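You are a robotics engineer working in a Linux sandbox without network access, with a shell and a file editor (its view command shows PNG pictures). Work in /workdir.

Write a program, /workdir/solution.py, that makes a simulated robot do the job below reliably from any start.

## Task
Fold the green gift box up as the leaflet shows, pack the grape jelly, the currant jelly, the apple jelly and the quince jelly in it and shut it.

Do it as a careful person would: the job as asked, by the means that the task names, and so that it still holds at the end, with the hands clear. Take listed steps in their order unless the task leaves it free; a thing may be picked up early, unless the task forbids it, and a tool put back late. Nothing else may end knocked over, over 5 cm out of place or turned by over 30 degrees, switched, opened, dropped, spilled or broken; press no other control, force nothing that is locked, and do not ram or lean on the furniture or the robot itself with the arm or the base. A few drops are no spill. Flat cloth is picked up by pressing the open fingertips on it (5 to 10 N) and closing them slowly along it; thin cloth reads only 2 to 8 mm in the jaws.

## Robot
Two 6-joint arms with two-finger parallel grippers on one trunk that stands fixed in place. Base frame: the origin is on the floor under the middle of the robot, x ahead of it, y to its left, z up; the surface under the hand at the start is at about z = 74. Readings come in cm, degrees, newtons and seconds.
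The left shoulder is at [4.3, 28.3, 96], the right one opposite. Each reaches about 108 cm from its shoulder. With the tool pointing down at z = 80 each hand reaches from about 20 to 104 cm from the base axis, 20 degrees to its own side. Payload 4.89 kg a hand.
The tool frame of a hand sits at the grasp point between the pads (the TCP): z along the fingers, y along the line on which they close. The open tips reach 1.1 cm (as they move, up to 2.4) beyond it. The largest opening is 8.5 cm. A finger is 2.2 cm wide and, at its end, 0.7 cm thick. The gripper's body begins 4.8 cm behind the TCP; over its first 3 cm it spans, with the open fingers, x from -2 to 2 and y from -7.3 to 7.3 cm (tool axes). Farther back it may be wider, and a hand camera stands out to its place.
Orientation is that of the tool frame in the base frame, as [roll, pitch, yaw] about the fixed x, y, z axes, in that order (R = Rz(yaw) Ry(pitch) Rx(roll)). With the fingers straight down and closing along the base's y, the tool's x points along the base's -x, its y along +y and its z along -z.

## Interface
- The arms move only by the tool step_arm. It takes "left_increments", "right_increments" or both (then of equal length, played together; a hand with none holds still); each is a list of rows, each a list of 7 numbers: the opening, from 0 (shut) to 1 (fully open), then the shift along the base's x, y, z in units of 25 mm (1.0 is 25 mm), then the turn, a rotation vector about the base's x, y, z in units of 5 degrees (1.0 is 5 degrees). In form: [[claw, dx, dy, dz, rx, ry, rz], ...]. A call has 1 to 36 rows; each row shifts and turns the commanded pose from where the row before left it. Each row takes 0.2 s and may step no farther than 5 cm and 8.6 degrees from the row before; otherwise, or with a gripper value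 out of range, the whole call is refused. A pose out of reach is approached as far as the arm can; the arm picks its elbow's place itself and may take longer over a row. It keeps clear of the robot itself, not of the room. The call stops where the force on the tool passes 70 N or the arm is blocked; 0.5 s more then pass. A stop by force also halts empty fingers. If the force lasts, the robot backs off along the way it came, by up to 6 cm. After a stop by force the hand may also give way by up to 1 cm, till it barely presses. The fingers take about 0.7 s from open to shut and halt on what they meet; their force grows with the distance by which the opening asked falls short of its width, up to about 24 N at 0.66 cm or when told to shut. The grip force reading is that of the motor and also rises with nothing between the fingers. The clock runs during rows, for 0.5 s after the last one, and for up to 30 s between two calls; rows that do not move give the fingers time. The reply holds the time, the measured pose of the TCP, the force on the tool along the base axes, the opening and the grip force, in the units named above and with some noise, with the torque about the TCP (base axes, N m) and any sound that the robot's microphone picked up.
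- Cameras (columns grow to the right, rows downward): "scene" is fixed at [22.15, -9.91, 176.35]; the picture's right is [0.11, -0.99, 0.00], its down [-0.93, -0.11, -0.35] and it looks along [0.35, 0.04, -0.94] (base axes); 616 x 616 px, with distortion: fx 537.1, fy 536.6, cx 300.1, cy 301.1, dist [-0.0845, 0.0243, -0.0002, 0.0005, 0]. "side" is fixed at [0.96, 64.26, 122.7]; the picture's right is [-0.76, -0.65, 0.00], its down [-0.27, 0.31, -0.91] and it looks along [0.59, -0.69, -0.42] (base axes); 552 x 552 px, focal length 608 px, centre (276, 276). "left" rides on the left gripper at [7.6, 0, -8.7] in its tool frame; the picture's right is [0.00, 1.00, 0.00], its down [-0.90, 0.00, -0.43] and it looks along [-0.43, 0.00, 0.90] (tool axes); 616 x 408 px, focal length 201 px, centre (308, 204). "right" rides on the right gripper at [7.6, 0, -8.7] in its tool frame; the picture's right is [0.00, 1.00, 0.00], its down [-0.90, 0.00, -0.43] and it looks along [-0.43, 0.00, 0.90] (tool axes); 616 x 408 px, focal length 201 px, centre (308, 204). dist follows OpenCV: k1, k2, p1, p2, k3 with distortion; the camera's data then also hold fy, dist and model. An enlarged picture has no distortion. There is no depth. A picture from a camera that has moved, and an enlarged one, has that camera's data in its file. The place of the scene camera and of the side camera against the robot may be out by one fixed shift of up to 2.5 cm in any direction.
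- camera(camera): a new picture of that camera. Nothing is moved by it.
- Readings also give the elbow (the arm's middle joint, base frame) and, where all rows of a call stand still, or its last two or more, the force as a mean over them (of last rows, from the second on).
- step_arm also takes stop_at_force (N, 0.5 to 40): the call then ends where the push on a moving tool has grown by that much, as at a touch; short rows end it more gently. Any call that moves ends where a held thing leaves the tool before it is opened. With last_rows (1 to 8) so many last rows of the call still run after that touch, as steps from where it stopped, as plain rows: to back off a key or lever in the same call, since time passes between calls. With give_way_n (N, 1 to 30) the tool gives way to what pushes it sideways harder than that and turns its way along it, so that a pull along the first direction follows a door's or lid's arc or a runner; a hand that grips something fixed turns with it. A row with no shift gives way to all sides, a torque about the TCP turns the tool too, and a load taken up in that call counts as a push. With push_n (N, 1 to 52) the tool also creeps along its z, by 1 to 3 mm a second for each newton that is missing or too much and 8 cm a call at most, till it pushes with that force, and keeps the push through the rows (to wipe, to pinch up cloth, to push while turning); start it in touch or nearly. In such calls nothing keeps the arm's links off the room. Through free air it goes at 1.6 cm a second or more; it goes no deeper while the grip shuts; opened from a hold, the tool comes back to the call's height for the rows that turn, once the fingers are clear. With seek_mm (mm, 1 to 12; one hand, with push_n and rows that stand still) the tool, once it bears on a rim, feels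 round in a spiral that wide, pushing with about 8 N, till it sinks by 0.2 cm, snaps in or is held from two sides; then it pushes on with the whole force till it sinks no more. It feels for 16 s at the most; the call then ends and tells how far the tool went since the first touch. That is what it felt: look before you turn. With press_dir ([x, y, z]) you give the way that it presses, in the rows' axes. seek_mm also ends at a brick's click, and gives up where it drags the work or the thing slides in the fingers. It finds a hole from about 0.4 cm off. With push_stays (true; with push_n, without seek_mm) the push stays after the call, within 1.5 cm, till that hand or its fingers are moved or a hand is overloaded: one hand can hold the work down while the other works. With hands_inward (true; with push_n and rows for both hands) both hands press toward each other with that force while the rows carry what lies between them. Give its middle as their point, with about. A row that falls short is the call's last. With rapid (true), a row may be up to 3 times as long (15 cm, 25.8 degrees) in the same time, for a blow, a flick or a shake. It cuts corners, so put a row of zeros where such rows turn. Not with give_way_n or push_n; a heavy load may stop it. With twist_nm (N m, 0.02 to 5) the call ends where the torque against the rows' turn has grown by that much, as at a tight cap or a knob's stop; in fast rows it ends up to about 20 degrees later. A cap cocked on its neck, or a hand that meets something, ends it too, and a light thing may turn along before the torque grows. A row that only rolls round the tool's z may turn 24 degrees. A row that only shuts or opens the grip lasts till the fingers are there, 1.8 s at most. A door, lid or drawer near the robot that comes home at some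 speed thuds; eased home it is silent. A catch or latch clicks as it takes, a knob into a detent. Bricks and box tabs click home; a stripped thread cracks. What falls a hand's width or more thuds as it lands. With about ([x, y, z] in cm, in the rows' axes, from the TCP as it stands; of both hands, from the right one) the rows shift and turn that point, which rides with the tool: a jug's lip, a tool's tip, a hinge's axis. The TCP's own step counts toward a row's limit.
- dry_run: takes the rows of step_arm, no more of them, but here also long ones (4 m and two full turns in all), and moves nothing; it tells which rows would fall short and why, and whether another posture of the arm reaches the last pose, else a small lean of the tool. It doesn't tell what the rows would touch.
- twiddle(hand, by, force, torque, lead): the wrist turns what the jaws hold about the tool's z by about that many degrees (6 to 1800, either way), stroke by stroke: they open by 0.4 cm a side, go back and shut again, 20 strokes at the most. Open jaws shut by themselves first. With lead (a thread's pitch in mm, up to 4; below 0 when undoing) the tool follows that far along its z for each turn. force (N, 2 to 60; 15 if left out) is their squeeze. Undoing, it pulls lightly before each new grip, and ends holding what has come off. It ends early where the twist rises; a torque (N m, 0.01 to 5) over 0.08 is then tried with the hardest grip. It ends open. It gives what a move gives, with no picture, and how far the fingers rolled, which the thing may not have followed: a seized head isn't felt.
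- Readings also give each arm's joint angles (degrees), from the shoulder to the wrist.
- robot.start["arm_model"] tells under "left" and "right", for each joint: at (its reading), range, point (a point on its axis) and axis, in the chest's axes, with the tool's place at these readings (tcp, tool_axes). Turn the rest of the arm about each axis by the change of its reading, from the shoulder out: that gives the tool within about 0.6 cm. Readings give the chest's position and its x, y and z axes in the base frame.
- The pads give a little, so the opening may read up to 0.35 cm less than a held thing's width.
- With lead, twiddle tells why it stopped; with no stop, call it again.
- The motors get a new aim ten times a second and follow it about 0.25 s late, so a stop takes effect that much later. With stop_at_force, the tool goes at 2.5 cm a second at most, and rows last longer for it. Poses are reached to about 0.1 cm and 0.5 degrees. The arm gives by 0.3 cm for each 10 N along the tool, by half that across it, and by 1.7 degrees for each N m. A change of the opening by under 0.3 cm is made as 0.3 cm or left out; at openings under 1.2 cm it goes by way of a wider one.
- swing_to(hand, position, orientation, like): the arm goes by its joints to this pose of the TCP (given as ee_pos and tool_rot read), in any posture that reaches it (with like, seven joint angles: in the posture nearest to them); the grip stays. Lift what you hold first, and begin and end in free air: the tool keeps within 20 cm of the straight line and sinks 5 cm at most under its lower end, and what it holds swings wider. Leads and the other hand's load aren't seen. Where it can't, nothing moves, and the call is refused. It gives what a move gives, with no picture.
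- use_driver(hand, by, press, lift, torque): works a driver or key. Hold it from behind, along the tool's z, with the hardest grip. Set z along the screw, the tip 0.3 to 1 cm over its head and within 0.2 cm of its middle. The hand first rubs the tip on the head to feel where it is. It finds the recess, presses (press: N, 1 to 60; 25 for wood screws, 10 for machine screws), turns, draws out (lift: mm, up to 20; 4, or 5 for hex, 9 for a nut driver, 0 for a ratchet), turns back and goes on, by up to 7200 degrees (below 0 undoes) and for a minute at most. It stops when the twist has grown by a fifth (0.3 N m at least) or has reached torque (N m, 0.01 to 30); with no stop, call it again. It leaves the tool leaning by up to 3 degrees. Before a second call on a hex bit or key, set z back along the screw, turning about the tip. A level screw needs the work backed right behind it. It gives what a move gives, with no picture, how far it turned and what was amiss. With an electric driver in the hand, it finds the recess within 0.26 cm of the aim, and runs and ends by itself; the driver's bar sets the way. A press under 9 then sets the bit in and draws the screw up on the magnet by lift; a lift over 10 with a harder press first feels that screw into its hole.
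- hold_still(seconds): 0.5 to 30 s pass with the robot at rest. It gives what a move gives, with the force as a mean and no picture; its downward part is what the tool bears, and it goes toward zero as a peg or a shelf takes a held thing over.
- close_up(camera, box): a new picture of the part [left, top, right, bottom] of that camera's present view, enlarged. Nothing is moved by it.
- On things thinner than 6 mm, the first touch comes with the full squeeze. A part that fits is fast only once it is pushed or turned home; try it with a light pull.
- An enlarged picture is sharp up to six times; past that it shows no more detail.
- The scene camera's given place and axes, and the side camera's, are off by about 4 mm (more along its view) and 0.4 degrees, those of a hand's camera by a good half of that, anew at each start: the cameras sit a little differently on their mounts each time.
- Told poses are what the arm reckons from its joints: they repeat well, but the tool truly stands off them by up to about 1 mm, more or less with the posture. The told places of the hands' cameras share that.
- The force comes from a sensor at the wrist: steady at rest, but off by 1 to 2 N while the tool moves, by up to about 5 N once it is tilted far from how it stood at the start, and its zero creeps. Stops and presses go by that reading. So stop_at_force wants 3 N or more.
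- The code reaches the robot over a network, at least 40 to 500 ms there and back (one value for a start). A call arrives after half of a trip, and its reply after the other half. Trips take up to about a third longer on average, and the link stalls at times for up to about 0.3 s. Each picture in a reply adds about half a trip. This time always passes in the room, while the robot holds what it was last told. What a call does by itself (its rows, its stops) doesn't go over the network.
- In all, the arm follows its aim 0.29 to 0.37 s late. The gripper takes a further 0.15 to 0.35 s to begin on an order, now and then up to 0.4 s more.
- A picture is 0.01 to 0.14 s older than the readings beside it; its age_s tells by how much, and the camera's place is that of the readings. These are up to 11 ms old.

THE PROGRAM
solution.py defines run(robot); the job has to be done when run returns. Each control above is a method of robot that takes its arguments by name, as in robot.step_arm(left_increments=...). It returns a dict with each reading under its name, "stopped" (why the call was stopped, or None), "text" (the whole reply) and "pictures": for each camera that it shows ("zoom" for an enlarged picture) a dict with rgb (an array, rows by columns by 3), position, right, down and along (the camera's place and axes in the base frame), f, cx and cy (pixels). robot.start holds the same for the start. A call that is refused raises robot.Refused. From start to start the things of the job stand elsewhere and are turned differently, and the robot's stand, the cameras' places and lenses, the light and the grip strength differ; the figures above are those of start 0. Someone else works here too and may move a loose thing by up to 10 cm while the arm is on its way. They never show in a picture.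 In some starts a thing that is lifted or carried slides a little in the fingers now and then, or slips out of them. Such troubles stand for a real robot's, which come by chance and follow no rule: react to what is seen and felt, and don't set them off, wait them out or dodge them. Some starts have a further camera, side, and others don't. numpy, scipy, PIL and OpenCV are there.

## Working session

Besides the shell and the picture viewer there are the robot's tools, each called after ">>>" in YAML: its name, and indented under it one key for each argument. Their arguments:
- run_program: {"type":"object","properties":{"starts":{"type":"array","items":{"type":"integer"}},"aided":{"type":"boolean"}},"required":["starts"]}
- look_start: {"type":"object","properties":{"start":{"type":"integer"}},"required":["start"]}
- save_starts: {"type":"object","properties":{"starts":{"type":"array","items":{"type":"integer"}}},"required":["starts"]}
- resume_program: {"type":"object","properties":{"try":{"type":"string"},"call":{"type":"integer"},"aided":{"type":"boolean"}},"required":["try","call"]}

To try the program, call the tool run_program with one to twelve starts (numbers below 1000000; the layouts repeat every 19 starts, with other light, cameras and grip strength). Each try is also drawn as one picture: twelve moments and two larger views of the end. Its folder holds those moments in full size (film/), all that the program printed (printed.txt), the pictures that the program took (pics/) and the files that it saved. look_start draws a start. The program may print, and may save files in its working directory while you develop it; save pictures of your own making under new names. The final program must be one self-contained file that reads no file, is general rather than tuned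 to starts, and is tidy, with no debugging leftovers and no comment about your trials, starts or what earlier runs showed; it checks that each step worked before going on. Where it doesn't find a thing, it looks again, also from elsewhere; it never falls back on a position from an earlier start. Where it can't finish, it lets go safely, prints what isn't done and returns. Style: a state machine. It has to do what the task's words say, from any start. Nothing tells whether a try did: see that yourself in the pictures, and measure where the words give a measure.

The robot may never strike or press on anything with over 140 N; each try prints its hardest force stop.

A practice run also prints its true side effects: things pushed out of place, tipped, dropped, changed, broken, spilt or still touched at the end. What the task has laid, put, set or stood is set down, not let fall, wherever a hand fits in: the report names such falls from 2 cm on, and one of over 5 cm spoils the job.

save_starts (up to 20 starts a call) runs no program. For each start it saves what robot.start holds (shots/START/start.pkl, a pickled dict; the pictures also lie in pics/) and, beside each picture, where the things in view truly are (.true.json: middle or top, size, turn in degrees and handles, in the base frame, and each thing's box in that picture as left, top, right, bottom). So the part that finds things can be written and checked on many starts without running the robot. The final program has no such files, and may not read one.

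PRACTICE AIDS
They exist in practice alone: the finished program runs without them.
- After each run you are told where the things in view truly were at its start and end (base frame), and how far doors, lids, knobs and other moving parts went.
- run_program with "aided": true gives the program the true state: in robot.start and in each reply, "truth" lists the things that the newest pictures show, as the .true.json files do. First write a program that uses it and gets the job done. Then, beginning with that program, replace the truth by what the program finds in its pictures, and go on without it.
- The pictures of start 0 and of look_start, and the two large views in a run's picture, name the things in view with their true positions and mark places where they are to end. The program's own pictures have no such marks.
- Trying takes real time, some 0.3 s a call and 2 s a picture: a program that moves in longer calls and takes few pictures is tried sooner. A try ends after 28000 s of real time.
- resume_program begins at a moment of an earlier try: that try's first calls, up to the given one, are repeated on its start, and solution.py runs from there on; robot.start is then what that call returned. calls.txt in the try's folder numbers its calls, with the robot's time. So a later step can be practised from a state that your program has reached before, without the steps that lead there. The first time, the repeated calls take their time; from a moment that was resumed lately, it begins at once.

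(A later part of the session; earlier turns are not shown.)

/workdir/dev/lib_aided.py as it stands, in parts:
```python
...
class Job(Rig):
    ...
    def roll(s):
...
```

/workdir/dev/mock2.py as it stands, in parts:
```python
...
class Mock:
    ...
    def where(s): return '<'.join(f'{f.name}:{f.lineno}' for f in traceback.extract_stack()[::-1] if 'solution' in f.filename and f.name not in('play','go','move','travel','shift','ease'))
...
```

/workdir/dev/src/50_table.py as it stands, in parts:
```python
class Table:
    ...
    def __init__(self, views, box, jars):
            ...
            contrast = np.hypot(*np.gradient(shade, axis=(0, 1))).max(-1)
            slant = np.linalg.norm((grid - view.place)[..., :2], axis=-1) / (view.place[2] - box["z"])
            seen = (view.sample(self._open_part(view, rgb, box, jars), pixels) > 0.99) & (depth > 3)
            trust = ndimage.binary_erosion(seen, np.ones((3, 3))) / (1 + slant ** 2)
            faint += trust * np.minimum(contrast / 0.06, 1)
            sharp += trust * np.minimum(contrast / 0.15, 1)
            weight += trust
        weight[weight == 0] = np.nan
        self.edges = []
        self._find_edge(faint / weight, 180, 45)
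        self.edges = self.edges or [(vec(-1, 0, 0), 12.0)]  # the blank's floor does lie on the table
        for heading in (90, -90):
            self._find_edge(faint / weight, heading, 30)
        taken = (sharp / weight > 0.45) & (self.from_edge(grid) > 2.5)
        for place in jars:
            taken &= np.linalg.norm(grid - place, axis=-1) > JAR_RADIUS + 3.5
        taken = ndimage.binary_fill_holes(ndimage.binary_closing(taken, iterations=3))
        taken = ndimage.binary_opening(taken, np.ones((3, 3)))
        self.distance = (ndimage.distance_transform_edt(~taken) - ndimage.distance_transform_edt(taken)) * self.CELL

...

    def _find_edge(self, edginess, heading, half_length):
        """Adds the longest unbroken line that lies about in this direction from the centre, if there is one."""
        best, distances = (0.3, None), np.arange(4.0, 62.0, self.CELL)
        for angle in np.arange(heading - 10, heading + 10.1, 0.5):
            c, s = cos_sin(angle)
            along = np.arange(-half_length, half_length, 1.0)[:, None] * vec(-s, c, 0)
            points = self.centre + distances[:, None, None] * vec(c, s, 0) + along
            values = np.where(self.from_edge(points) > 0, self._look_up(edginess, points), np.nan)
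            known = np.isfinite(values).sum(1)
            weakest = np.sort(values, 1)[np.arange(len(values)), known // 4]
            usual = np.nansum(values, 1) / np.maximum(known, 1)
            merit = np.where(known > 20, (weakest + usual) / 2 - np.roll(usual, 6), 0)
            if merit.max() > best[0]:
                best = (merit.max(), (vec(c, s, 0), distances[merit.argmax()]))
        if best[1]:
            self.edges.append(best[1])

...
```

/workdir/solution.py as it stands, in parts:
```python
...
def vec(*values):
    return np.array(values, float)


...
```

```bash
cd /workdir && cat dev/src/80_pack.py dev/src/90_job.py
```

```text
# -------------------------------------------------------------------------------------- packing

SLOTS = [(x, y) for y in (-1.9, 3.5) for x in (-3.4, 3.4)]  # clear of the flap and the wings
GRASP_HEIGHT, CARRY_HEIGHT = 3.2, 10.0  # of the TCP above the table
OPEN, CLOSED, RELEASED = 0.85, 0.3, 0.6


class Packer(Folder):
    """Finds the jars and carries them into the box."""

    def __init__(self, robot):
        super().__init__(robot)
        self.mistaken = []  # sightings that a closer look did not bear out
        self.load = None  # the hand that carries a jar and the pose in which it took it

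    def note_jars(self, sightings):
        """Keeps the best sighting of each jar."""
        for jar in reversed(sightings):
            if not any(jar.name == name and np.linalg.norm(jar.place - place) < 2 for name, place in self.mistaken):
                self.jars[jar.name] = jar.place

    def search_jar(self, name):
        """Looks over the whole table again, from further stations if need be."""
        views = []
        for station in (*SURVEY_STATIONS, *FURTHER_STATIONS):
            self.go(station)
            views += self.shoot()
            if len(views) > 2:
                self.note_jars([jar for jar in find_jars(views, vec(68, -5, self.box["z"]), 55.0, 0.25) if jar.name == name])
            if name in self.jars:
                return
        self.mistaken = []
        raise Setback(f"the {name} jelly is not to be seen")

    def other_jars(self, name):
        return [place for other, place in self.jars.items() if other != name]

    def in_box(self, place):
        x, y, _ = self.box.from_base(place)
        return abs(x) < 8.0 and abs(y) < 7.0

    def choose_grasp(self, name):
        """The hand and the pose that take this jar with most room for the fingers, knuckles and camera."""
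        place, rims = self.jars[name], self.box.to_base(self.box.rims())
        hand = self.nearer_hand(place)
        parts = [(vec(0, side * 4.2, 1.5), 1.5) for side in (-1, 1)] + [(vec(0, side * 5.6, -6), 2.3) for side in (-1, 1)]
        parts += [(vec(7.8, 0, -9.3), 2.6), (vec(0, 0, -20), 4.5)]

        def cost(option):
            heading, lean = option
            pose = grasp(heading, lean)
            lack = 10 * max(0.0, 1.5 - spare_reach(hand, wrist_of(self.raised(pose))))
            for offset, radius in parts:
                part = pose.place + pose.axes @ offset
                low = part[2] - radius
                room = float(self.table.room(part, self.other_jars(name) if low < place[2] + JAR_HEIGHT else []))
                taller = rims[rims[:, 2] > max(low, place[2] + 1)]
                room = min([room + max(0.0, 0.25 * (low - place[2])), *np.linalg.norm((taller - part)[:, :2], axis=1)])
                lack += max(0.0, radius + 1.5 - room) ** 2
            return lack + 0.03 * lean + 0.002 * abs(heading - 180)

        def grasp(heading, lean):
            return Pose(place + GRASP_HEIGHT * UP, pointing_down(heading) @ turn((0, 1, 0), -lean), OPEN)

        options = [(heading, lean) for heading in range(90, 271, 15) for lean in (0, 10, 20, 30)]
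        return hand, grasp(*min(options, key=cost))

    def sight_jar(self, hand, name, place):
        """Looks for the jar round this place through the camera of the hand above it."""
        for jar in find_jars(self.shoot([hand]), place, 13.0, 0.1):
            if jar.name == name and jar.score > 0.52:
                return jar.place
        return None

    def approach_jar(self, name):
        """Brings an open hand above the jar, following it if it has been moved.  Returns the hand and its grasp."""
        for _ in range(5):
            if name not in self.jars:
                self.search_jar(name)
            place = self.jars[name]
            hand, grasp = self.choose_grasp(name)
            above, other = self.raised(grasp, 8.0), other_hand(hand)
            via = above._replace(place=vec(min(place[0], self.box["x"] + 6), *above.place[1:]))
            self.arms.travel({hand: self.route(hand, above, via._replace(axes=pointing_down(180))),
                              other: self.route(other, self.stand_aside(other, place, self.box.origin))})
            seen = self.sight_jar(hand, name, place)
            if seen is None:
                self.mistaken.append((name, self.jars.pop(name)))
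                continue
            self.jars[name] = seen
            if np.linalg.norm(seen - place) < 1.2:
                return hand, grasp._replace(place=seen + GRASP_HEIGHT * UP)
        raise Setback(f"the {name} jelly could not be found again")

    def free_slot(self, name):
        start = self.box.from_base(self.jars[name])

        def merit(slot):
            room = [np.linalg.norm(place - self.box.to_base((*slot, 0))) for place in self.other_jars(name)]
            return 100 * min([5.0, *room]) - abs(slot[1] - start[1]) - 0.01 * slot[0]

        return max(SLOTS, key=merit)

    def way_to_slot(self, grasp, slot):
        """Poses that carry a jar low over the table, round the standing lid, to above its slot."""
        lean = turn((0, 1, 0), -np.degrees(np.arcsin(np.hypot(*grasp.axes[:2, 2]))))
        x, y, _ = self.box.from_base(grasp.place)

        def over(x, y, camera):
            return Pose(self.box.to_base((x, y, CARRY_HEIGHT)), self.tool(camera) @ lean, CLOSED)

        way = [Pose(self.box.to_base((x, y, CARRY_HEIGHT)), grasp.axes, CLOSED)]
        if y > 8:
            lane = 12.5 if x > 0 else -12.5
            way += [over(lane, y, 0), over(lane, slot[1], 0)]
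        elif y < -10:
            way += [over(slot[0], y, 0)]
        return [*way, over(*slot, -90)]

    def holds_jar(self, hand):
        return abs(self.arms.width(hand) - 2 * JAR_RADIUS) < 0.6

    def set_down(self, hand, pose):
        """Lowers the held jar till it stands, at about this pose, and lets go of it."""
        pose = pose._replace(grip=CLOSED)
        self.arms.move(hand, self.shifted(pose, 0.8 * UP), touch=4.0) or self.arms.move(
            hand, self.shifted(pose, -1.2 * UP), touch=4.0, shift=0.4)
        require(self.arms.pose(hand).place[2] < pose.place[2] + 2.2, "the jar came down on something")
        self.load, self.arms.loaded = None, False
        self.arms.stay(hand, 1.2, RELEASED)
        self.shift(hand, 7.0 * UP, shift=1.5)

    def pack_jar(self, name):
        hand, grasp = self.approach_jar(name)
        self.ease(hand, grasp)
        self.arms.stay(hand, 1.4, CLOSED)
        require(self.holds_jar(hand), f"the fingers missed the {name} jelly")
        self.load, self.arms.loaded = (hand, grasp), True
        slot = self.free_slot(name)
        try:
            way = self.way_to_slot(grasp, slot)
            self.arms.move(hand, *way, way[-1], way[-1], shift=2.5)
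            self.observe()
            goal = self.way_to_slot(grasp, slot)[-1]
            self.arms.move(hand, goal, shift=2.5)
            require(self.holds_jar(hand), f"the {name} jelly slipped out of the fingers")
            self.set_down(hand, self.shifted(goal, (GRASP_HEIGHT + CARD - CARRY_HEIGHT) * UP))
        finally:
            self.jars[name] = vec(*self.arms.pose(hand).place[:2], self.box["z"])
        self.arms.stay(hand, 1.0, OPEN)
        seen = self.sight_jar(hand, name, self.jars[name] + CARD * UP)
        require(seen is not None and np.linalg.norm(seen - self.jars[name]) < 1.5, f"the {name} jelly is not in its place")
# ------------------------------------------------------------------------------ state machine

JELLIES = ("grape", "currant", "apple", "quince")
TABLE_HEIGHT = 74.0  # roughly; the survey feels for it


class Job(Packer):
    """Each state does one step and checks it.  After a setback the job recovers and tries the step again."""

    ATTEMPTS = 5

    def __init__(self, robot):
        super().__init__(robot)
        self.attempts = Counter()
        self.state = None
        self.changing = []  # the panels that the present step may have moved
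        self.states = {
            "find the blank": self.survey,
            "fold the near side": lambda: self.side(NEAR, [NEAR_SIDE_NEEDS, FAR_SIDE_NEEDS, EAR_NEEDS, FRONT_NEEDS]),
            "fold the far side": lambda: self.side(FAR, [FAR_SIDE_NEEDS, EAR_NEEDS, FRONT_NEEDS]),
            "fold the front ears": lambda: self.ears(-1, "front"),
            "fold the back ears": lambda: self.ears(1, "back"),
            "fold and lock the front wall": self.front_wall,
            "fold the back wall": self.back_wall,
            "fold the flap and the wings": self.lid_panels,
            **{f"pack the {name} jelly": (lambda name=name: self.pack_jar(name)) for name in JELLIES},
            "shut the lid": self.shut,
        }

    def work(self):
        to_do, troubled = list(self.states), False
        while to_do and self.attempts[to_do[0]] < self.ATTEMPTS:
            self.state = to_do[0]
            try:
                if troubled:
                    self.recover()
                troubled = False
                self.states[self.state]()
                to_do.pop(0)
            except (Setback, self.robot.Refused) as trouble:
                print(f"{self.state}: {trouble}")
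                self.attempts[self.state] += 1
                troubled = True
        try:
            self.let_go()
            self.withdraw()
        except (Setback, self.robot.Refused) as trouble:
            print(f"withdrawing: {trouble}")
        print("Not done: " + ", ".join(to_do) if to_do else "The box is folded, packed and shut.")

    @property
    def effort(self):
        """Grows with each failed attempt at the present step."""
        return min(self.attempts[self.state], 3)

    # ---- recovery

    def let_go(self):
        """Puts a carried jar back where it stood and frees both hands of the box."""
        self.arms.holding.clear()
        self.arms.loaded = False
        if self.load and self.holds_jar(self.load[0]):
            hand, grasp = self.load
            self.go({hand: self.raised(grasp._replace(grip=CLOSED), 8.0)})
            self.set_down(hand, grasp)
            self.jars[self.state.split()[2]] = vec(*grasp.place[:2], self.box["z"])
        self.load = None
        for hand in HANDS:
            grip = self.arms.aim[hand].grip
            if self.arms.width(hand) > grip * FULL_OPENING + 0.12:
                self.arms.move(hand, *[self.arms.pose(hand, min(1.0, grip + 0.45))] * 5)

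    def recover(self):
        self.let_go()
        if self.box:
            self.box = Box(self.box.state)
        if self.table:
            self.look({name: self.box[name] for name in self.changing})

    def withdraw(self):
        if self.box:
            self.go({hand: self.stand_aside(hand, self.box.origin) for hand in HANDS})

    # ---- states

    def survey(self):
        """Finds the blank, the jars and the table's edges, and sets the hands' cameras right on the blank."""
        stations = []
        for station in SURVEY_STATIONS:
            self.arms.travel({hand: [self.arms.pose(hand)._replace(place=vec(*self.arms.pose(hand).place[:2], 105.0)), pose]
                              for hand, pose in station.items()})
            stations.append(self.shoot())
        views = sum(stations, [])
        place = {"x": 3.0, "y": 3.0, "heading": 5.0}
        guess = search_box(Box({"x": 70.0, "y": 0.0, "z": TABLE_HEIGHT, "heading": 0.0}), views, 30.0, range(0, 360, 5))
        self.box, support, _ = fit_box(guess, views, place)
        require(support > 100, "the blank is not to be seen")

        hand = self.hover((0, 0), 0.0, self.box.origin)
        self.arms.move(hand, self.at((0, 0, 3.0), self.tool()))
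        require(self.arms.move(hand, self.at((0, 0, -2.0), self.tool()), touch=4.0, shift=0.4), "the table is not to be felt")
        self.box = self.box.changed({"z": self.arms.tip(hand)[2] - CARD})
        self.look()
        stations.append(self.views)
        require(all(locate_box(self.box, station, []).apart(self.box) < 1.5 for station in stations), "the blank has been moved")

        views = sum(stations, [])
        self.box = fit_box(self.box, views, place, self.mounts, reaches=(5, 3, 3, 3))[0]
        self.note_jars(find_jars(views, vec(68, -5, self.box["z"]), 55.0, 0.25))
        self.table = Table(views, self.box, list(self.jars.values()))

    def check(self, expected, least, **spots):
        """Looks at the box and makes sure that the panels just folded have stayed up."""
        self.look(expected, **spots)
        for name in expected:
            require(self.box[name] >= least, f"the {name} stands at only {self.box[name]:.0f} degrees")

    def side(self, sign, needs):
        name = SIDE_NAME[sign] + " side"
        self.changing = [name]
        self.make_room(needs)
        self.fold_side(sign, self.effort)
        self.check({name: 94.0}, 83.0)

    def ears(self, end, end_name):
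        names = {sign: f"{SIDE_NAME[sign]} {end_name} ear" for sign in (FAR, NEAR)}
        self.changing = list(names.values())
        self.make_room([EAR_NEEDS, FRONT_NEEDS])
        self.fold_ears(end, [sign for sign in names if self.box[names[sign]] < 70] or list(names))
        self.check(dict.fromkeys(names.values(), 90.0), 60.0, **({"front": (-12, -16)} if end < 0 else {"lid": (-12, 16)}))

    def front_wall(self):
        self.changing = ["front wall", "wall top", "inner wall"]
        self.make_room([FRONT_NEEDS, LID_NEEDS])
        if self.box["front wall"] < 25:
            self.raise_front()
            self.check({"front wall": 42.0}, 25.0)
        self.lock_front()
        clicked = "click" in self.arms.heard
        self.box = self.box.changed({"wall top": 81.0, "inner wall": 98.0})
        self.check({"front wall": 90.0}, 80.0)
        require(clicked, "the tabs did not click into their slots")

    def back_wall(self):
        self.changing = ["back wall"]
        self.make_room([LID_NEEDS])
        if self.box["back wall"] < 20:
            self.raise_back()
        self.check({"back wall": 33.0}, 20.0)

    def lid_panels(self):
        self.changing = ["back wall", "flap", "far wing", "near wing"]
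        self.make_room([LID_NEEDS])
        self.press_lid_flat()
        if self.box["flap"] < 35:
            self.fold_flap(self.effort)
            self.box = self.box.changed({"flap": 54.0})
        for sign in (FAR, NEAR):
            name = SIDE_NAME[sign] + " wing"
            if self.box[name] < 86:
                self.fold_wing(sign, self.effort)
                self.box = self.box.changed({name: 94.0})
        self.release_lid()
        self.look({name: self.box[name] for name in self.changing}, front=(0, 0), lid=(0, 34))
        for name, least in (("flap", 35), ("far wing", 86), ("near wing", 86)):
            require(self.box[name] >= least, f"the {name} stands at only {self.box[name]:.0f} degrees")

    def shut(self):
        self.changing = ["back wall", "lid"]
        self.shut_lid()
        self.box = self.box.changed({"flap": 87.0})
        self.check({"back wall": 89.0, "lid": 91.0}, 82.0)


def run(robot):
    Job(robot).work()
```

```bash
cd /workdir && cat dev/debug.py dev/mk.py dev/build.py dev/logs.sh dev/t7.py dev/data.py; ls runs | tail -20; nproc
```

```text
# ======== dev only
import builtins, pickle, traceback, time, zlib, base64
np.set_printoptions(precision=2, suppress=True, linewidth=200)
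STOP_AT = globals().get('STOP_AT'); RESUME = globals().get('RESUME')
def log(*a):
    with open('log.txt', 'a') as f: builtins.print(*a, file=f)
def print(*a): log('PRINT', *a); builtins.print(*[str(x)[:150] for x in a])
class Spy:
    def __init__(s, r):
        s.r, s.Refused, s.start, s.n, s.T, s.seen, s.t, s.pics = r, r.Refused, r.start, 0, {}, {}, 0, []; s.note(r.start)
    def note(s, r):
        for t in r.get('truth') or []: s.T[t['name']] = t; s.seen[t['name']] = s.n
        s.t = r.get('time', s.t)
    def __getattr__(s, k):
        def call(**kw):
            r = getattr(s.r, k)(**kw); s.n += 1; s.note(r)
            if k == 'camera': s.pics.append((kw['camera'], s.n))
            st = r.get('stopped')
            if st and 'as was asked' not in st: log('   !', s.n, st[:110])
            if r.get('heard'): log('   heard', s.n, r['heard'])
            return r
        return call
class Stop(Exception): pass
def true_state(spy, box):
    T = spy.T; b = T.get('green gift box'); out = {}
    if not b: return out
    h = wrap(b['yaw'] + 90); out = dict(x=b['centre'][0], y=b['centre'][1], heading=h)
    right = 'near' if np.cos(np.radians(b['yaw'])) < 0 else 'far'; left = 'far' if right == 'near' else 'near'
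    for k, t in T.items():
        if k.startswith('green gift box ') and 'now' in t:
            n = k[15:].replace('right', right).replace('left', left).replace('lid wing', 'wing').replace('lid flap', 'flap')
            out[n] = t['now']; out['age ' + n] = spy.n - spy.seen[k]
    if b.get('tilt', 0) > 5 and 'green gift box lid' in T:
        c, s = cos_sin(h); out['x'], out['y'] = vec(*T['green gift box lid']['centre'][:2]) - 19.42 * vec(c, s)
    return out
def short(n): return ''.join(w[0] for w in n.split()) if ' ' in n else n
class Debug(Job):
    def __init__(s, robot):
        super().__init__(robot); s.obs = []; s.saved = {}; s.t0 = time.time()
        for k, f in list(s.states.items()): s.states[k] = s.wrapped(k, f)
        if RESUME:
            st = pickle.loads(zlib.decompress(base64.b64decode(RESUME)))
            s.box = Box(st['box']); s.mounts = st['mounts']; s.jars = st['jars']; s.table = Table.__new__(Table); s.table.__dict__ = st['table']
            for h in HANDS: s.arms.aim[h] = s.arms.aim[h]._replace(grip=st['grip'][h])
            for k in list(s.states):
                if k == st['state']: break
                del s.states[k]
            s.views = s.shoot()
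    def wrapped(s, k, f):
        def g():
            log(f'== {k} call {s.robot.n} t={s.robot.t} real {time.time()-s.t0:.0f}')
            if s.table:
                s.saved[s.robot.n] = dict(state=k, box=dict(s.box.state), mounts=dict(s.mounts), jars=dict(s.jars), table=s.table.__dict__, grip={h: s.arms.aim[h].grip for h in HANDS})
                pickle.dump(s.saved, open('saved.pkl', 'wb'))
            if STOP_AT and STOP_AT in k: raise Stop()
            f()
        return g
    def record(s, **kw):
        s.obs.append(dict(pics=s.robot.pics[-2:], mounts=dict(s.mounts), T=dict(s.robot.T), state=s.state, **kw)); pickle.dump(s.obs, open('obs.pkl', 'wb'))
    def observe(s, expected=None):
        before = s.box.changed(expected or {}); t = time.process_time(); super().observe(expected); t = time.process_time() - t
        T = true_state(s.robot, s.box); b = s.box
        s.record(before=dict(before.state), on=b.resting_on, doubtful=list(expected or ()), after=dict(b.state), true=T)
        txt = f"  obs{len(s.obs)-1} c{s.robot.n} ({b['x']:.1f},{b['y']:.1f},{b['heading']:.0f})"
        if T: txt += f" e({b['x']-T['x']:.2f},{b['y']-T['y']:.2f},{wrap(b['heading']-T['heading']):.1f})"
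        for n in PANELS:
            off = n in T and abs(b[n] - T[n]) > 6 and T['age ' + n] < 3
            if n in (expected or ()) or off: txt += f" {short(n)}={b[n]:.0f}" + (f"/{T[n]:.0f}{'?' if T['age '+n] > 2 else ''}" if n in T else '')
        log(txt + (f' cpu{t:.1f}' if t > 2.5 else ''))
    def sight_jar(s, hand, name, place):
        r = super().sight_jar(hand, name, place); t = s.robot.T.get(name + ' jelly')
        s.record(jar=name, place=place, seen=r)
        log(f'  sight{len(s.obs)-1} c{s.robot.n}', hand, name, r, t and (t['centre'], t.get('tilt'))); return r
    def survey(s):
        super().survey(); s.record(survey=True, allpics=list(s.robot.pics))
        log('  z', round(s.box['z'], 2), 'edges', [(round(float(s.table.centre @ o + d), 1), o[:2]) for o, d in s.table.edges],
            {k[0]: (p[:2].round(1).tolist(), k + ' jelly' in s.robot.T and round(float(np.linalg.norm(p[:2] - s.robot.T[k + ' jelly']['centre'][:2])), 1)) for k, p in s.jars.items()})
    def drag(s, goal): log(f"  drag to ({goal['x']:.1f},{goal['y']:.1f},{goal['heading']:.0f})"); super().drag(goal)
    def show(s, tag, h): log(f'    {tag} c{s.robot.n} tip', s.tip(h), 'F', s.force(h).round(1), 'Fo', s.force(other_hand(h)).round(1), 'w', s.arms.width(h))
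    def lift_panel(s, hand, *a): super().lift_panel(hand, *a); s.show('lifted', hand)
    def pinch(s, hand, *a):
        try: super().pinch(hand, *a)
        finally: s.show('pinch', hand)
    def press(s, hand, f):
        super().press(hand, f)
        if f in (22, 15): s.show('press', hand)
def run(robot):
    j = Debug(Spy(robot))
    try: j.work()
    except Stop: pass
    except Exception: log(traceback.format_exc()[-900:]); builtins.print('ERR')
    log(f'end call {j.robot.n} t={j.robot.t} real {time.time()-j.t0:.0f}')
"""mk.py [stop=TEXT] [resume=RUN:CALL] [extra=FILE]: builds solution.py with the debug wrapper"""
import sys,glob,pickle,zlib,base64,numpy as np
o=dict(a.split('=') for a in sys.argv[1:]); head=''
if 'stop' in o: head+=f"STOP_AT={o['stop']!r}\n"
if 'resume' in o:
    r,c=o['resume'].split(':'); st=pickle.load(open(glob.glob(f'/workdir/runs/{r}')[0]+'/saved.pkl','rb'))[int(c)]
    st['table']=dict(st['table'],distance=st['table']['distance'].astype(np.float16))
    head+=f"RESUME={base64.b64encode(zlib.compress(pickle.dumps(st)))!r}\n"; print(st['state'])
src='\n\n\n'.join(open(f).read().strip('\n') for f in sorted(glob.glob('/workdir/dev/src/*.py')))
open('/workdir/solution.py','w').write(src+'\n\n\n'+head+open('/workdir/dev/debug.py').read()+(open(o['extra']).read() if 'extra' in o else ''))
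"""build.py [extra files]: concatenates dev/src/*.py (+ extras) into solution.py"""
import sys,glob
fs=sorted(glob.glob('/workdir/dev/src/*.py'))+sys.argv[1:]
open('/workdir/solution.py','w').write('\n\n\n'.join(open(f).read().strip('\n') for f in fs)+'\n')
#!/bin/bash
# logs.sh [run prefix] [width] [grep]
p=${1:-$(ls /workdir/runs | tail -1 | cut -c1-3)}
for d in /workdir/runs/$p*; do echo "#### $(basename $d)"; grep -E "${3:-.}" $d/log.txt | cut -c1-${2:-200}; done
from data import *
import solution as S, time, pickle
def scenes():
    for d in sorted(glob.glob('/workdir/runs/03[4-9]_*')):
        try: st=list(pickle.load(open(d+'/saved.pkl','rb')).values())[0]
        except Exception: continue
        if 'near side' not in st['state']: continue
        tb=S.Table.__new__(S.Table); tb.__dict__=st['table']; yield int(d.split('start')[1]),S.Box(st['box']),tb,list(st['jars'].values())
    for n,P,T in survey():
        V=[S.View(h,c) for h,c in P[:6]]; b=T['green gift box']; box=S.Box(dict(x=b['centre'][0],y=b['centre'][1],z=74,heading=S.wrap(b['yaw']+90)))
        J=[np.array([*T[k+' jelly']['centre'][:2],74]) for k in S.JELLIES]; yield n,box,S.Table(V,box,J),J
def draw(tb,boxes,J,n):
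    g=S.table_grid(np.array([70,-6,74.]),52,.3)[55:-55]
    im=np.zeros(g.shape[:2]+(3,),np.uint8); im[tb.from_edge(g)>0]=(190,180,150); im[tb.room(g,[])<-1]=(200,60,60)
    px=lambda p:np.round((p[...,:2]-g[0,0,:2])/.3).astype(np.int32)[...,::-1]
    for k,(box,col) in enumerate(boxes):
        for s in np.split(box.corners(),S.SLAB_ENDS[:-1]):
            if k==0: cv2.fillConvexPoly(im,cv2.convexHull(px(s)),(140,170,130))
            else: cv2.polylines(im,[cv2.convexHull(px(s))],True,col)
    for p in J: cv2.circle(im,tuple(px(p).tolist()),7,(250,200,0),-1)
    im=im[::-1,::-1].copy(); cv2.putText(im,str(n),(3,18),0,.6,(255,255,0),2); return im
ims=[]; seen=set()
N,F,E,FR,L=S.NEAR_SIDE_NEEDS,S.FAR_SIDE_NEEDS,S.EAR_NEEDS,S.FRONT_NEEDS,S.LID_NEEDS
for n,box,tb,J in scenes():
    if n%19 in seen: continue
    seen.add(n%19); boxes=[(box,0)]; txt=f'{n%19}:'; t=time.time()
    for tag,needs,after,col in (('N',[N,F,E,FR],{'near side':92},(0,0,255)),('F',[F,E,FR],{'far side':92},(0,255,255)),('E',[E,FR],{f'{a} {b} ear':90 for a in('near','far') for b in('front','back')},(255,0,255)),('FR',[FR,L],{'front wall':90,'wall top':81,'inner wall':98},(255,255,255)),('L',[L],{},(0,0,0))):
        g=S.better_place(box,needs,tb,J)
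        if g: box=g; boxes.append((box,col)); txt+=f" {tag}({box['x']:.0f},{box['y']:.0f},{box['heading']:.0f})"
        if getattr(S,'TR',0)>0: txt+=f' !!{tag} {S.TR:.1f}'
        box=box.changed(after)
    print(txt,f'{time.time()-t:.1f}s'); ims.append(draw(tb,boxes,J,n%19))
sheet(ims,4)
import sys,glob,json; sys.path.insert(0,'/workdir/dev'); sys.path.insert(0,'/workdir')
from util import *
def survey():
    for d in sorted(glob.glob('/workdir/runs/033_*')):
        fs=[f[:-4] for f in sorted(glob.glob(d+'/pics/*.png')) if '000_' not in f]; L=json.load(open(d+'/truth.json'))
        yield int(d.split('start')[1]),[(l[0],loadpic(f)) for f,l in zip(fs,L)],L[-1][1]
def sheet(ims,n,w=None):
    if w: ims=[cv2.resize(i,(w,int(w*i.shape[0]/i.shape[1])),interpolation=cv2.INTER_AREA) for i in ims]
    H=max(i.shape[0] for i in ims); W=max(i.shape[1] for i in ims); ims=[np.pad(i,((0,H-i.shape[0]),(0,W-i.shape[1]),(0,0))) for i in ims]
    while len(ims)%n: ims.append(ims[0]*0)
    cv2.imwrite('/workdir/dev/o.png',np.vstack([np.hstack(ims[i:i+n]) for i in range(0,len(ims),n)])[:,:,::-1])
031_start9
032_start9
033_start19
033_start20
033_start24
033_start25
033_start27
033_start31
033_start33
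033_start37
034_start21
034_start22
034_start23
034_start26
034_start29
034_start30
034_start32
034_start34
034_start35
034_start36
2
```

```bash
cd /workdir && python - <<'E'
import re
p='dev/src/50_table.py'; s=open(p).read()
s=s.replace("""        self.edges = []
        self._find_edge(faint / weight, 180, 45)
""","""        self.edges, standing = [], np.array([self.centre, *jars])
        self._find_edge(faint / weight, 180, 45, standing)
""").replace("self._find_edge(faint / weight, heading, 30)","self._find_edge(faint / weight, heading, 30, standing)")
s=s.replace('''    def _find_edge(self, edginess, heading, half_length):
        """Adds the longest unbroken line that lies about in this direction from the centre, if there is one."""''','''    def _find_edge(self, edginess, heading, half_length, standing):
        """Adds the clearest line that lies about in this direction, beyond the standing things, if there is one."""''')
s=s.replace("""            merit = np.where(known > 20, (weakest + usual) / 2 - np.roll(usual, 6), 0)
""","""            beyond = distances > ((standing - self.centre) @ vec(c, s, 0)).max()
            merit = np.where(beyond & (known > 20), (weakest + usual) / 2 - np.roll(usual, 6), 0)
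""")
open(p,'w').write(s)
E
python dev/mk.py && python -c "import ast;ast.parse(open('solution.py').read())" && grep -c TR solution.py
```

```text
0
```

>>> run_program:
  starts: [9,0,21]
  aided: true

```text
start 9: the program ran to its end; ended at 742 s after 333 calls; force stops 0; side effects: none; picture: runs/035_start9/film.png
truly, at the start (base frame, cm): green gift box middle [74.7, -4.5, 74.1], turned -177.0 degrees; grape jelly middle [65.4, 17.2, 76.0], turned 47.0 degrees; green gift box inside top [74.7, -4.7, 74.3], turned -177.0 degrees; currant jelly middle [86.6, -45.1, 76.0], turned -155.0 degrees; apple jelly middle [78.8, 20.2, 76.0], turned 85.0 degrees; quince jelly middle [82.4, -37.7, 76.0], turned 5.0 degrees; green gift box inner wall middle [74.0, 11.2, 74.1], turned to -0.0 degrees (shut 90.0, open 0.0); green gift box right front ear middle [63.1, 5.0, 74.1], turned to -0.0 degrees (shut 90.0, open 0.0); green gift box wall top middle [74.2, 8.3, 74.1], turned to -0.0 degrees (shut 90.0, open 0.0); green gift box lid flap middle [76.0, -32.9, 74.1], turned to 0.0 degrees (shut 90.0, open 0.0); green gift box front wall middle [74.3, 5.4, 74.1], turned to -0.0 degrees (shut 90.0, open 0.0); green gift box right lid wing middle [65.5, -24.7, 74.1], turned to 0.0 degrees (shut 90.0, open 0.0); green gift box lid middle [75.6, -23.9, 74.1], turned to 0.0 degrees (shut 90.0, open 0.0); yellow round brick middle [64.5, -60.7, 75.2], turned -86.0 degrees; green gift box right side middle [63.5, -5.0, 74.1], turned to -0.0 degrees (shut 90.0, open 0.0); green gift box left front ear middle [85.5, 6.0, 74.1], turned to -0.0 degrees (shut 90.0, open 0.0)
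truly, at the end (base frame, cm): green gift box middle [61.0, -19.7, 74.1], turned -168.0 degrees; grape jelly middle [71.4, -11.9, 76.0], turned -42.0 degrees; green gift box inside top [61.0, -19.8, 74.3], turned -168.0 degrees; currant jelly middle [64.4, -22.5, 76.3], turned 129.0 degrees; apple jelly middle [63.9, -16.8, 76.3], turned -131.0 degrees; quince jelly middle [58.5, -23.8, 76.3], turned -27.0 degrees; yellow round brick middle [64.5, -60.7, 75.2], turned -86.0 degrees; black two-by-four brick middle [58.3, -62.2, 75.2], turned 93.0 degrees; red two-by-four building plate middle [71.3, -62.0, 74.5], turned -90.0 degrees; green gift box right back ear middle [56.8, -27.8, 76.7], turned to 89.5 degrees (shut 90.0, open 0.0); green gift box back wall middle [62.6, -27.0, 76.7], turned to 87.7 degrees (shut 90.0, open 0.0); black round brick middle [64.5, -67.1, 75.2], turned 87.0 degrees; green gift box left back ear middle [68.1, -25.4, 76.7], turned to 89.5 degrees (shut 90.0, open 0.0); white two-by-three building plate middle [58.3, -71.3, 74.5], turned -92.0 degrees; green gift box lid middle [61.1, -20.4, 79.0], turned to 94.6 degrees (shut 90.0, open 0.0); green gift box right lid wing middle [53.2, -21.8, 77.0], turned to 93.4 degrees (shut 90.0, open 0.0)
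truly, parts that move: green gift box inner wall turns from 90 (shut) to 0 (open) degrees: -0 at the start, -0 to 109.4 on the way, 92.2 at the end; green gift box right front ear turns from 90 (shut) to 0 (open) degrees: -0 at the start, -71.9 to 146.1 on the way, 89.6 at the end; green gift box wall top turns from 90 (shut) to 0 (open) degrees: -0 at the start, -0 to 98.2 on the way, 87 at the end; green gift box lid flap turns from 90 (shut) to 0 (open) degrees: 0 at the start, 0 to 105.9 on the way, 85.1 at the end; green gift box front wall turns from 90 (shut) to 0 (open) degrees: -0 at the start, -0 to 90.5 on the way, 89.4 at the end; green gift box right lid wing turns from 90 (shut) to 0 (open) degrees: 0 at the start, 0 to 157.6 on the way, 93.4 at the end; green gift box lid turns from 90 (shut) to 0 (open) degrees: 0 at the start, -0.8 to 94.6 on the way, 94.6 at the end; green gift box right side turns from 90 (shut) to 0 (open) degrees: -0 at the start, -0 to 158.8 on the way, 90 at the end
pack the apple jelly: the apple jelly is not in its place
The box is folded, packed and shut.

start 0: the program ran to its end; ended at 809 s after 356 calls; force stops 0; side effects: none; picture: runs/035_start0/film.png
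truly, at the start (base frame, cm): green gift box middle [54.8, 1.7, 74.1], turned 154.0 degrees; grape jelly middle [50.5, 34.8, 76.0], turned 120.0 degrees; green gift box inside top [54.8, 1.5, 74.3], turned 154.0 degrees; currant jelly middle [63.9, -33.0, 76.0], turned -128.0 degrees; apple jelly middle [69.8, 30.4, 76.0], turned 148.0 degrees; quince jelly middle [53.1, -34.9, 76.0], turned 53.0 degrees; green gift box inner wall middle [61.7, 15.8, 74.1], turned to -0.0 degrees (shut 90.0, open 0.0); green gift box wall top middle [60.5, 13.2, 74.1], turned to -0.0 degrees (shut 90.0, open 0.0); green gift box right front ear middle [49.2, 15.6, 74.1], turned to -0.0 degrees (shut 90.0, open 0.0); green gift box front wall middle [59.2, 10.6, 74.1], turned to -0.0 degrees (shut 90.0, open 0.0); green gift box left front ear middle [69.3, 5.7, 74.1], turned to -0.0 degrees (shut 90.0, open 0.0); green gift box right side middle [44.8, 6.6, 74.1], turned to -0.0 degrees (shut 90.0, open 0.0); green gift box left lid wing middle [55.3, -20.5, 74.1], turned to 0.0 degrees (shut 90.0, open 0.0); green gift box lid flap middle [42.4, -23.9, 74.1], turned to 0.0 degrees (shut 90.0, open 0.0); green gift box lid middle [46.3, -15.8, 74.1], turned to -0.0 degrees (shut 90.0, open 0.0); green gift box left back ear middle [60.5, -12.2, 74.1], turned to 0.0 degrees (shut 90.0, open 0.0)
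truly, at the end (base frame, cm): green gift box middle [51.1, 3.5, 74.1], turned -169.0 degrees; grape jelly middle [62.2, 4.1, 76.0], turned 26.0 degrees; green gift box inside top [51.2, 3.3, 74.3], turned -169.0 degrees; currant jelly middle [55.2, 0.3, 76.3], turned 153.0 degrees; apple jelly middle [54.9, 5.2, 76.3], turned 69.0 degrees; quince jelly middle [48.7, -0.9, 76.3], turned 33.0 degrees; green gift box wall top middle [49.8, 10.4, 79.3], turned to 86.1 degrees (shut 90.0, open 0.0); green gift box left front ear middle [55.4, 11.5, 76.7], turned to 89.6 degrees (shut 90.0, open 0.0); green gift box right back ear middle [46.8, -4.6, 76.7], turned to 89.5 degrees (shut 90.0, open 0.0); green gift box back wall middle [52.5, -3.9, 76.7], turned to 87.7 degrees (shut 90.0, open 0.0); green gift box front wall middle [49.8, 10.8, 76.7], turned to 89.5 degrees (shut 90.0, open 0.0); green gift box inner wall middle [49.9, 10.1, 76.8], turned to 93.1 degrees (shut 90.0, open 0.0); green gift box lid flap middle [50.0, 9.6, 76.5], turned to 84.7 degrees (shut 90.0, open 0.0); green gift box right front ear middle [44.2, 9.4, 76.7], turned to 89.6 degrees (shut 90.0, open 0.0); green gift box left back ear middle [58.1, -2.4, 76.7], turned to 89.5 degrees (shut 90.0, open 0.0); green gift box lid middle [51.3, 2.8, 78.9], turned to 95.0 degrees (shut 90.0, open 0.0)
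truly, parts that move: green gift box inner wall turns from 90 (shut) to 0 (open) degrees: -0 at the start, -0 to 109.2 on the way, 93.1 at the end; green gift box wall top turns from 90 (shut) to 0 (open) degrees: -0 at the start, -0 to 98.1 on the way, 86.1 at the end; green gift box right front ear turns from 90 (shut) to 0 (open) degrees: -0 at the start, -74.8 to 145.3 on the way, 89.6 at the end; green gift box front wall turns from 90 (shut) to 0 (open) degrees: -0 at the start, -0 to 90.5 on the way, 89.5 at the end; green gift box left front ear turns from 90 (shut) to 0 (open) degrees: -0 at the start, -67.4 to 156.2 on the way, 89.6 at the end; green gift box right side turns from 90 (shut) to 0 (open) degrees: -0 at the start, -0 to 159.8 on the way, 90 at the end; green gift box left lid wing turns from 90 (shut) to 0 (open) degrees: 0 at the start, 0 to 160.5 on the way, 95.1 at the end; green gift box lid flap turns from 90 (shut) to 0 (open) degrees: 0 at the start, 0 to 106.7 on the way, 84.7 at the end
fold and lock the front wall: the tabs did not click into their slots
shut the lid: something is in the hand's way
The box is folded, packed and shut.

start 21: the program ran to its end; ended at 709 s after 342 calls; force stops 0; side effects: jelly box on the floor; picture: runs/035_start21/film.png
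truly, at the start (base frame, cm): green gift box middle [78.5, 3.1, 74.1], turned 167.0 degrees; grape jelly middle [78.2, 28.8, 76.0], turned -29.0 degrees; green gift box inside top [78.5, 2.9, 74.3], turned 167.0 degrees; currant jelly middle [76.4, -33.8, 76.0], turned 1.0 degrees; apple jelly middle [64.5, 26.9, 76.0], turned -126.0 degrees; quince jelly middle [86.2, -31.6, 76.0], turned -103.0 degrees; green gift box right front ear middle [69.9, 15.3, 74.1], turned to -0.0 degrees (shut 90.0, open 0.0); green gift box right side middle [67.6, 5.6, 74.1], turned to -0.0 degrees (shut 90.0, open 0.0); green gift box right lid wing middle [64.2, -13.9, 74.1], turned to 0.0 degrees (shut 90.0, open 0.0); green gift box lid flap middle [72.2, -24.6, 74.1], turned to 0.0 degrees (shut 90.0, open 0.0); green gift box right back ear middle [65.4, -4.1, 74.1], turned to 0.0 degrees (shut 90.0, open 0.0); green gift box lid middle [74.2, -15.9, 74.1], turned to 0.0 degrees (shut 90.0, open 0.0); green gift box front wall middle [80.8, 12.8, 74.1], turned to -0.0 degrees (shut 90.0, open 0.0); green gift box wall top middle [81.4, 15.6, 74.1], turned to -0.0 degrees (shut 90.0, open 0.0); green gift box inner wall middle [82.0, 18.4, 74.1], turned to -0.0 degrees (shut 90.0, open 0.0); green gift box back wall middle [76.3, -6.7, 74.1], turned to -0.0 degrees (shut 90.0, open 0.0)
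truly, at the end (base frame, cm): green gift box middle [30.2, 4.5, 4.3], turned 131.0 degrees; grape jelly middle [78.2, 1.2, 76.0], turned -126.0 degrees; green gift box inside top [30.1, 4.3, 4.4], turned 131.0 degrees; currant jelly middle [76.4, -33.9, 76.0], turned 1.0 degrees; apple jelly middle [64.5, 26.9, 76.0], turned -126.0 degrees; quince jelly middle [86.2, -31.6, 76.0], turned -103.0 degrees
truly, parts that move: green gift box right front ear turns from 90 (shut) to 0 (open) degrees: -0 at the start, -73.9 to 143.7 on the way, 89.6 at the end; green gift box right side turns from 90 (shut) to 0 (open) degrees: -0 at the start, -0 to 159.4 on the way, 90 at the end; green gift box right lid wing turns from 90 (shut) to 0 (open) degrees: 0 at the start, 0 to 158.7 on the way, 94.1 at the end; green gift box lid flap turns from 90 (shut) to 0 (open) degrees: 0 at the start, 0 to 96.5 on the way, 52.9 at the end; green gift box right back ear turns from 90 (shut) to 0 (open) degrees: 0 at the start, -73.8 to 150.3 on the way, 88 at the end; green gift box lid turns from 90 (shut) to 0 (open) degrees: 0 at the start, -0.4 to 11.1 on the way, -0.2 at the end; green gift box front wall turns from 90 (shut) to 0 (open) degrees: -0 at the start, -0 to 90.5 on the way, 89.4 at the end; green gift box wall top turns from 90 (shut) to 0 (open) degrees: -0 at the start, -0 to 98.2 on the way, 88.4 at the end
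pack the currant jelly: the jar came down on something
pack the currant jelly: the move was stopped: out of reach
pack the currant jelly: the move was stopped: stopped in row 10 (left hand): the arm was blocked (arm near the other arm); the commanded pose is now t
pack the currant jelly: the move was stopped: out of reach
pack the currant jelly: the move was stopped: stopped in row 2 (left hand): the arm was blocked (arm near the other arm); the commanded pose is now th
withdrawing: the move was stopped: out of reach
Not done: pack the currant jelly, pack the apple jelly, pack the quince jelly, shut the lid
```

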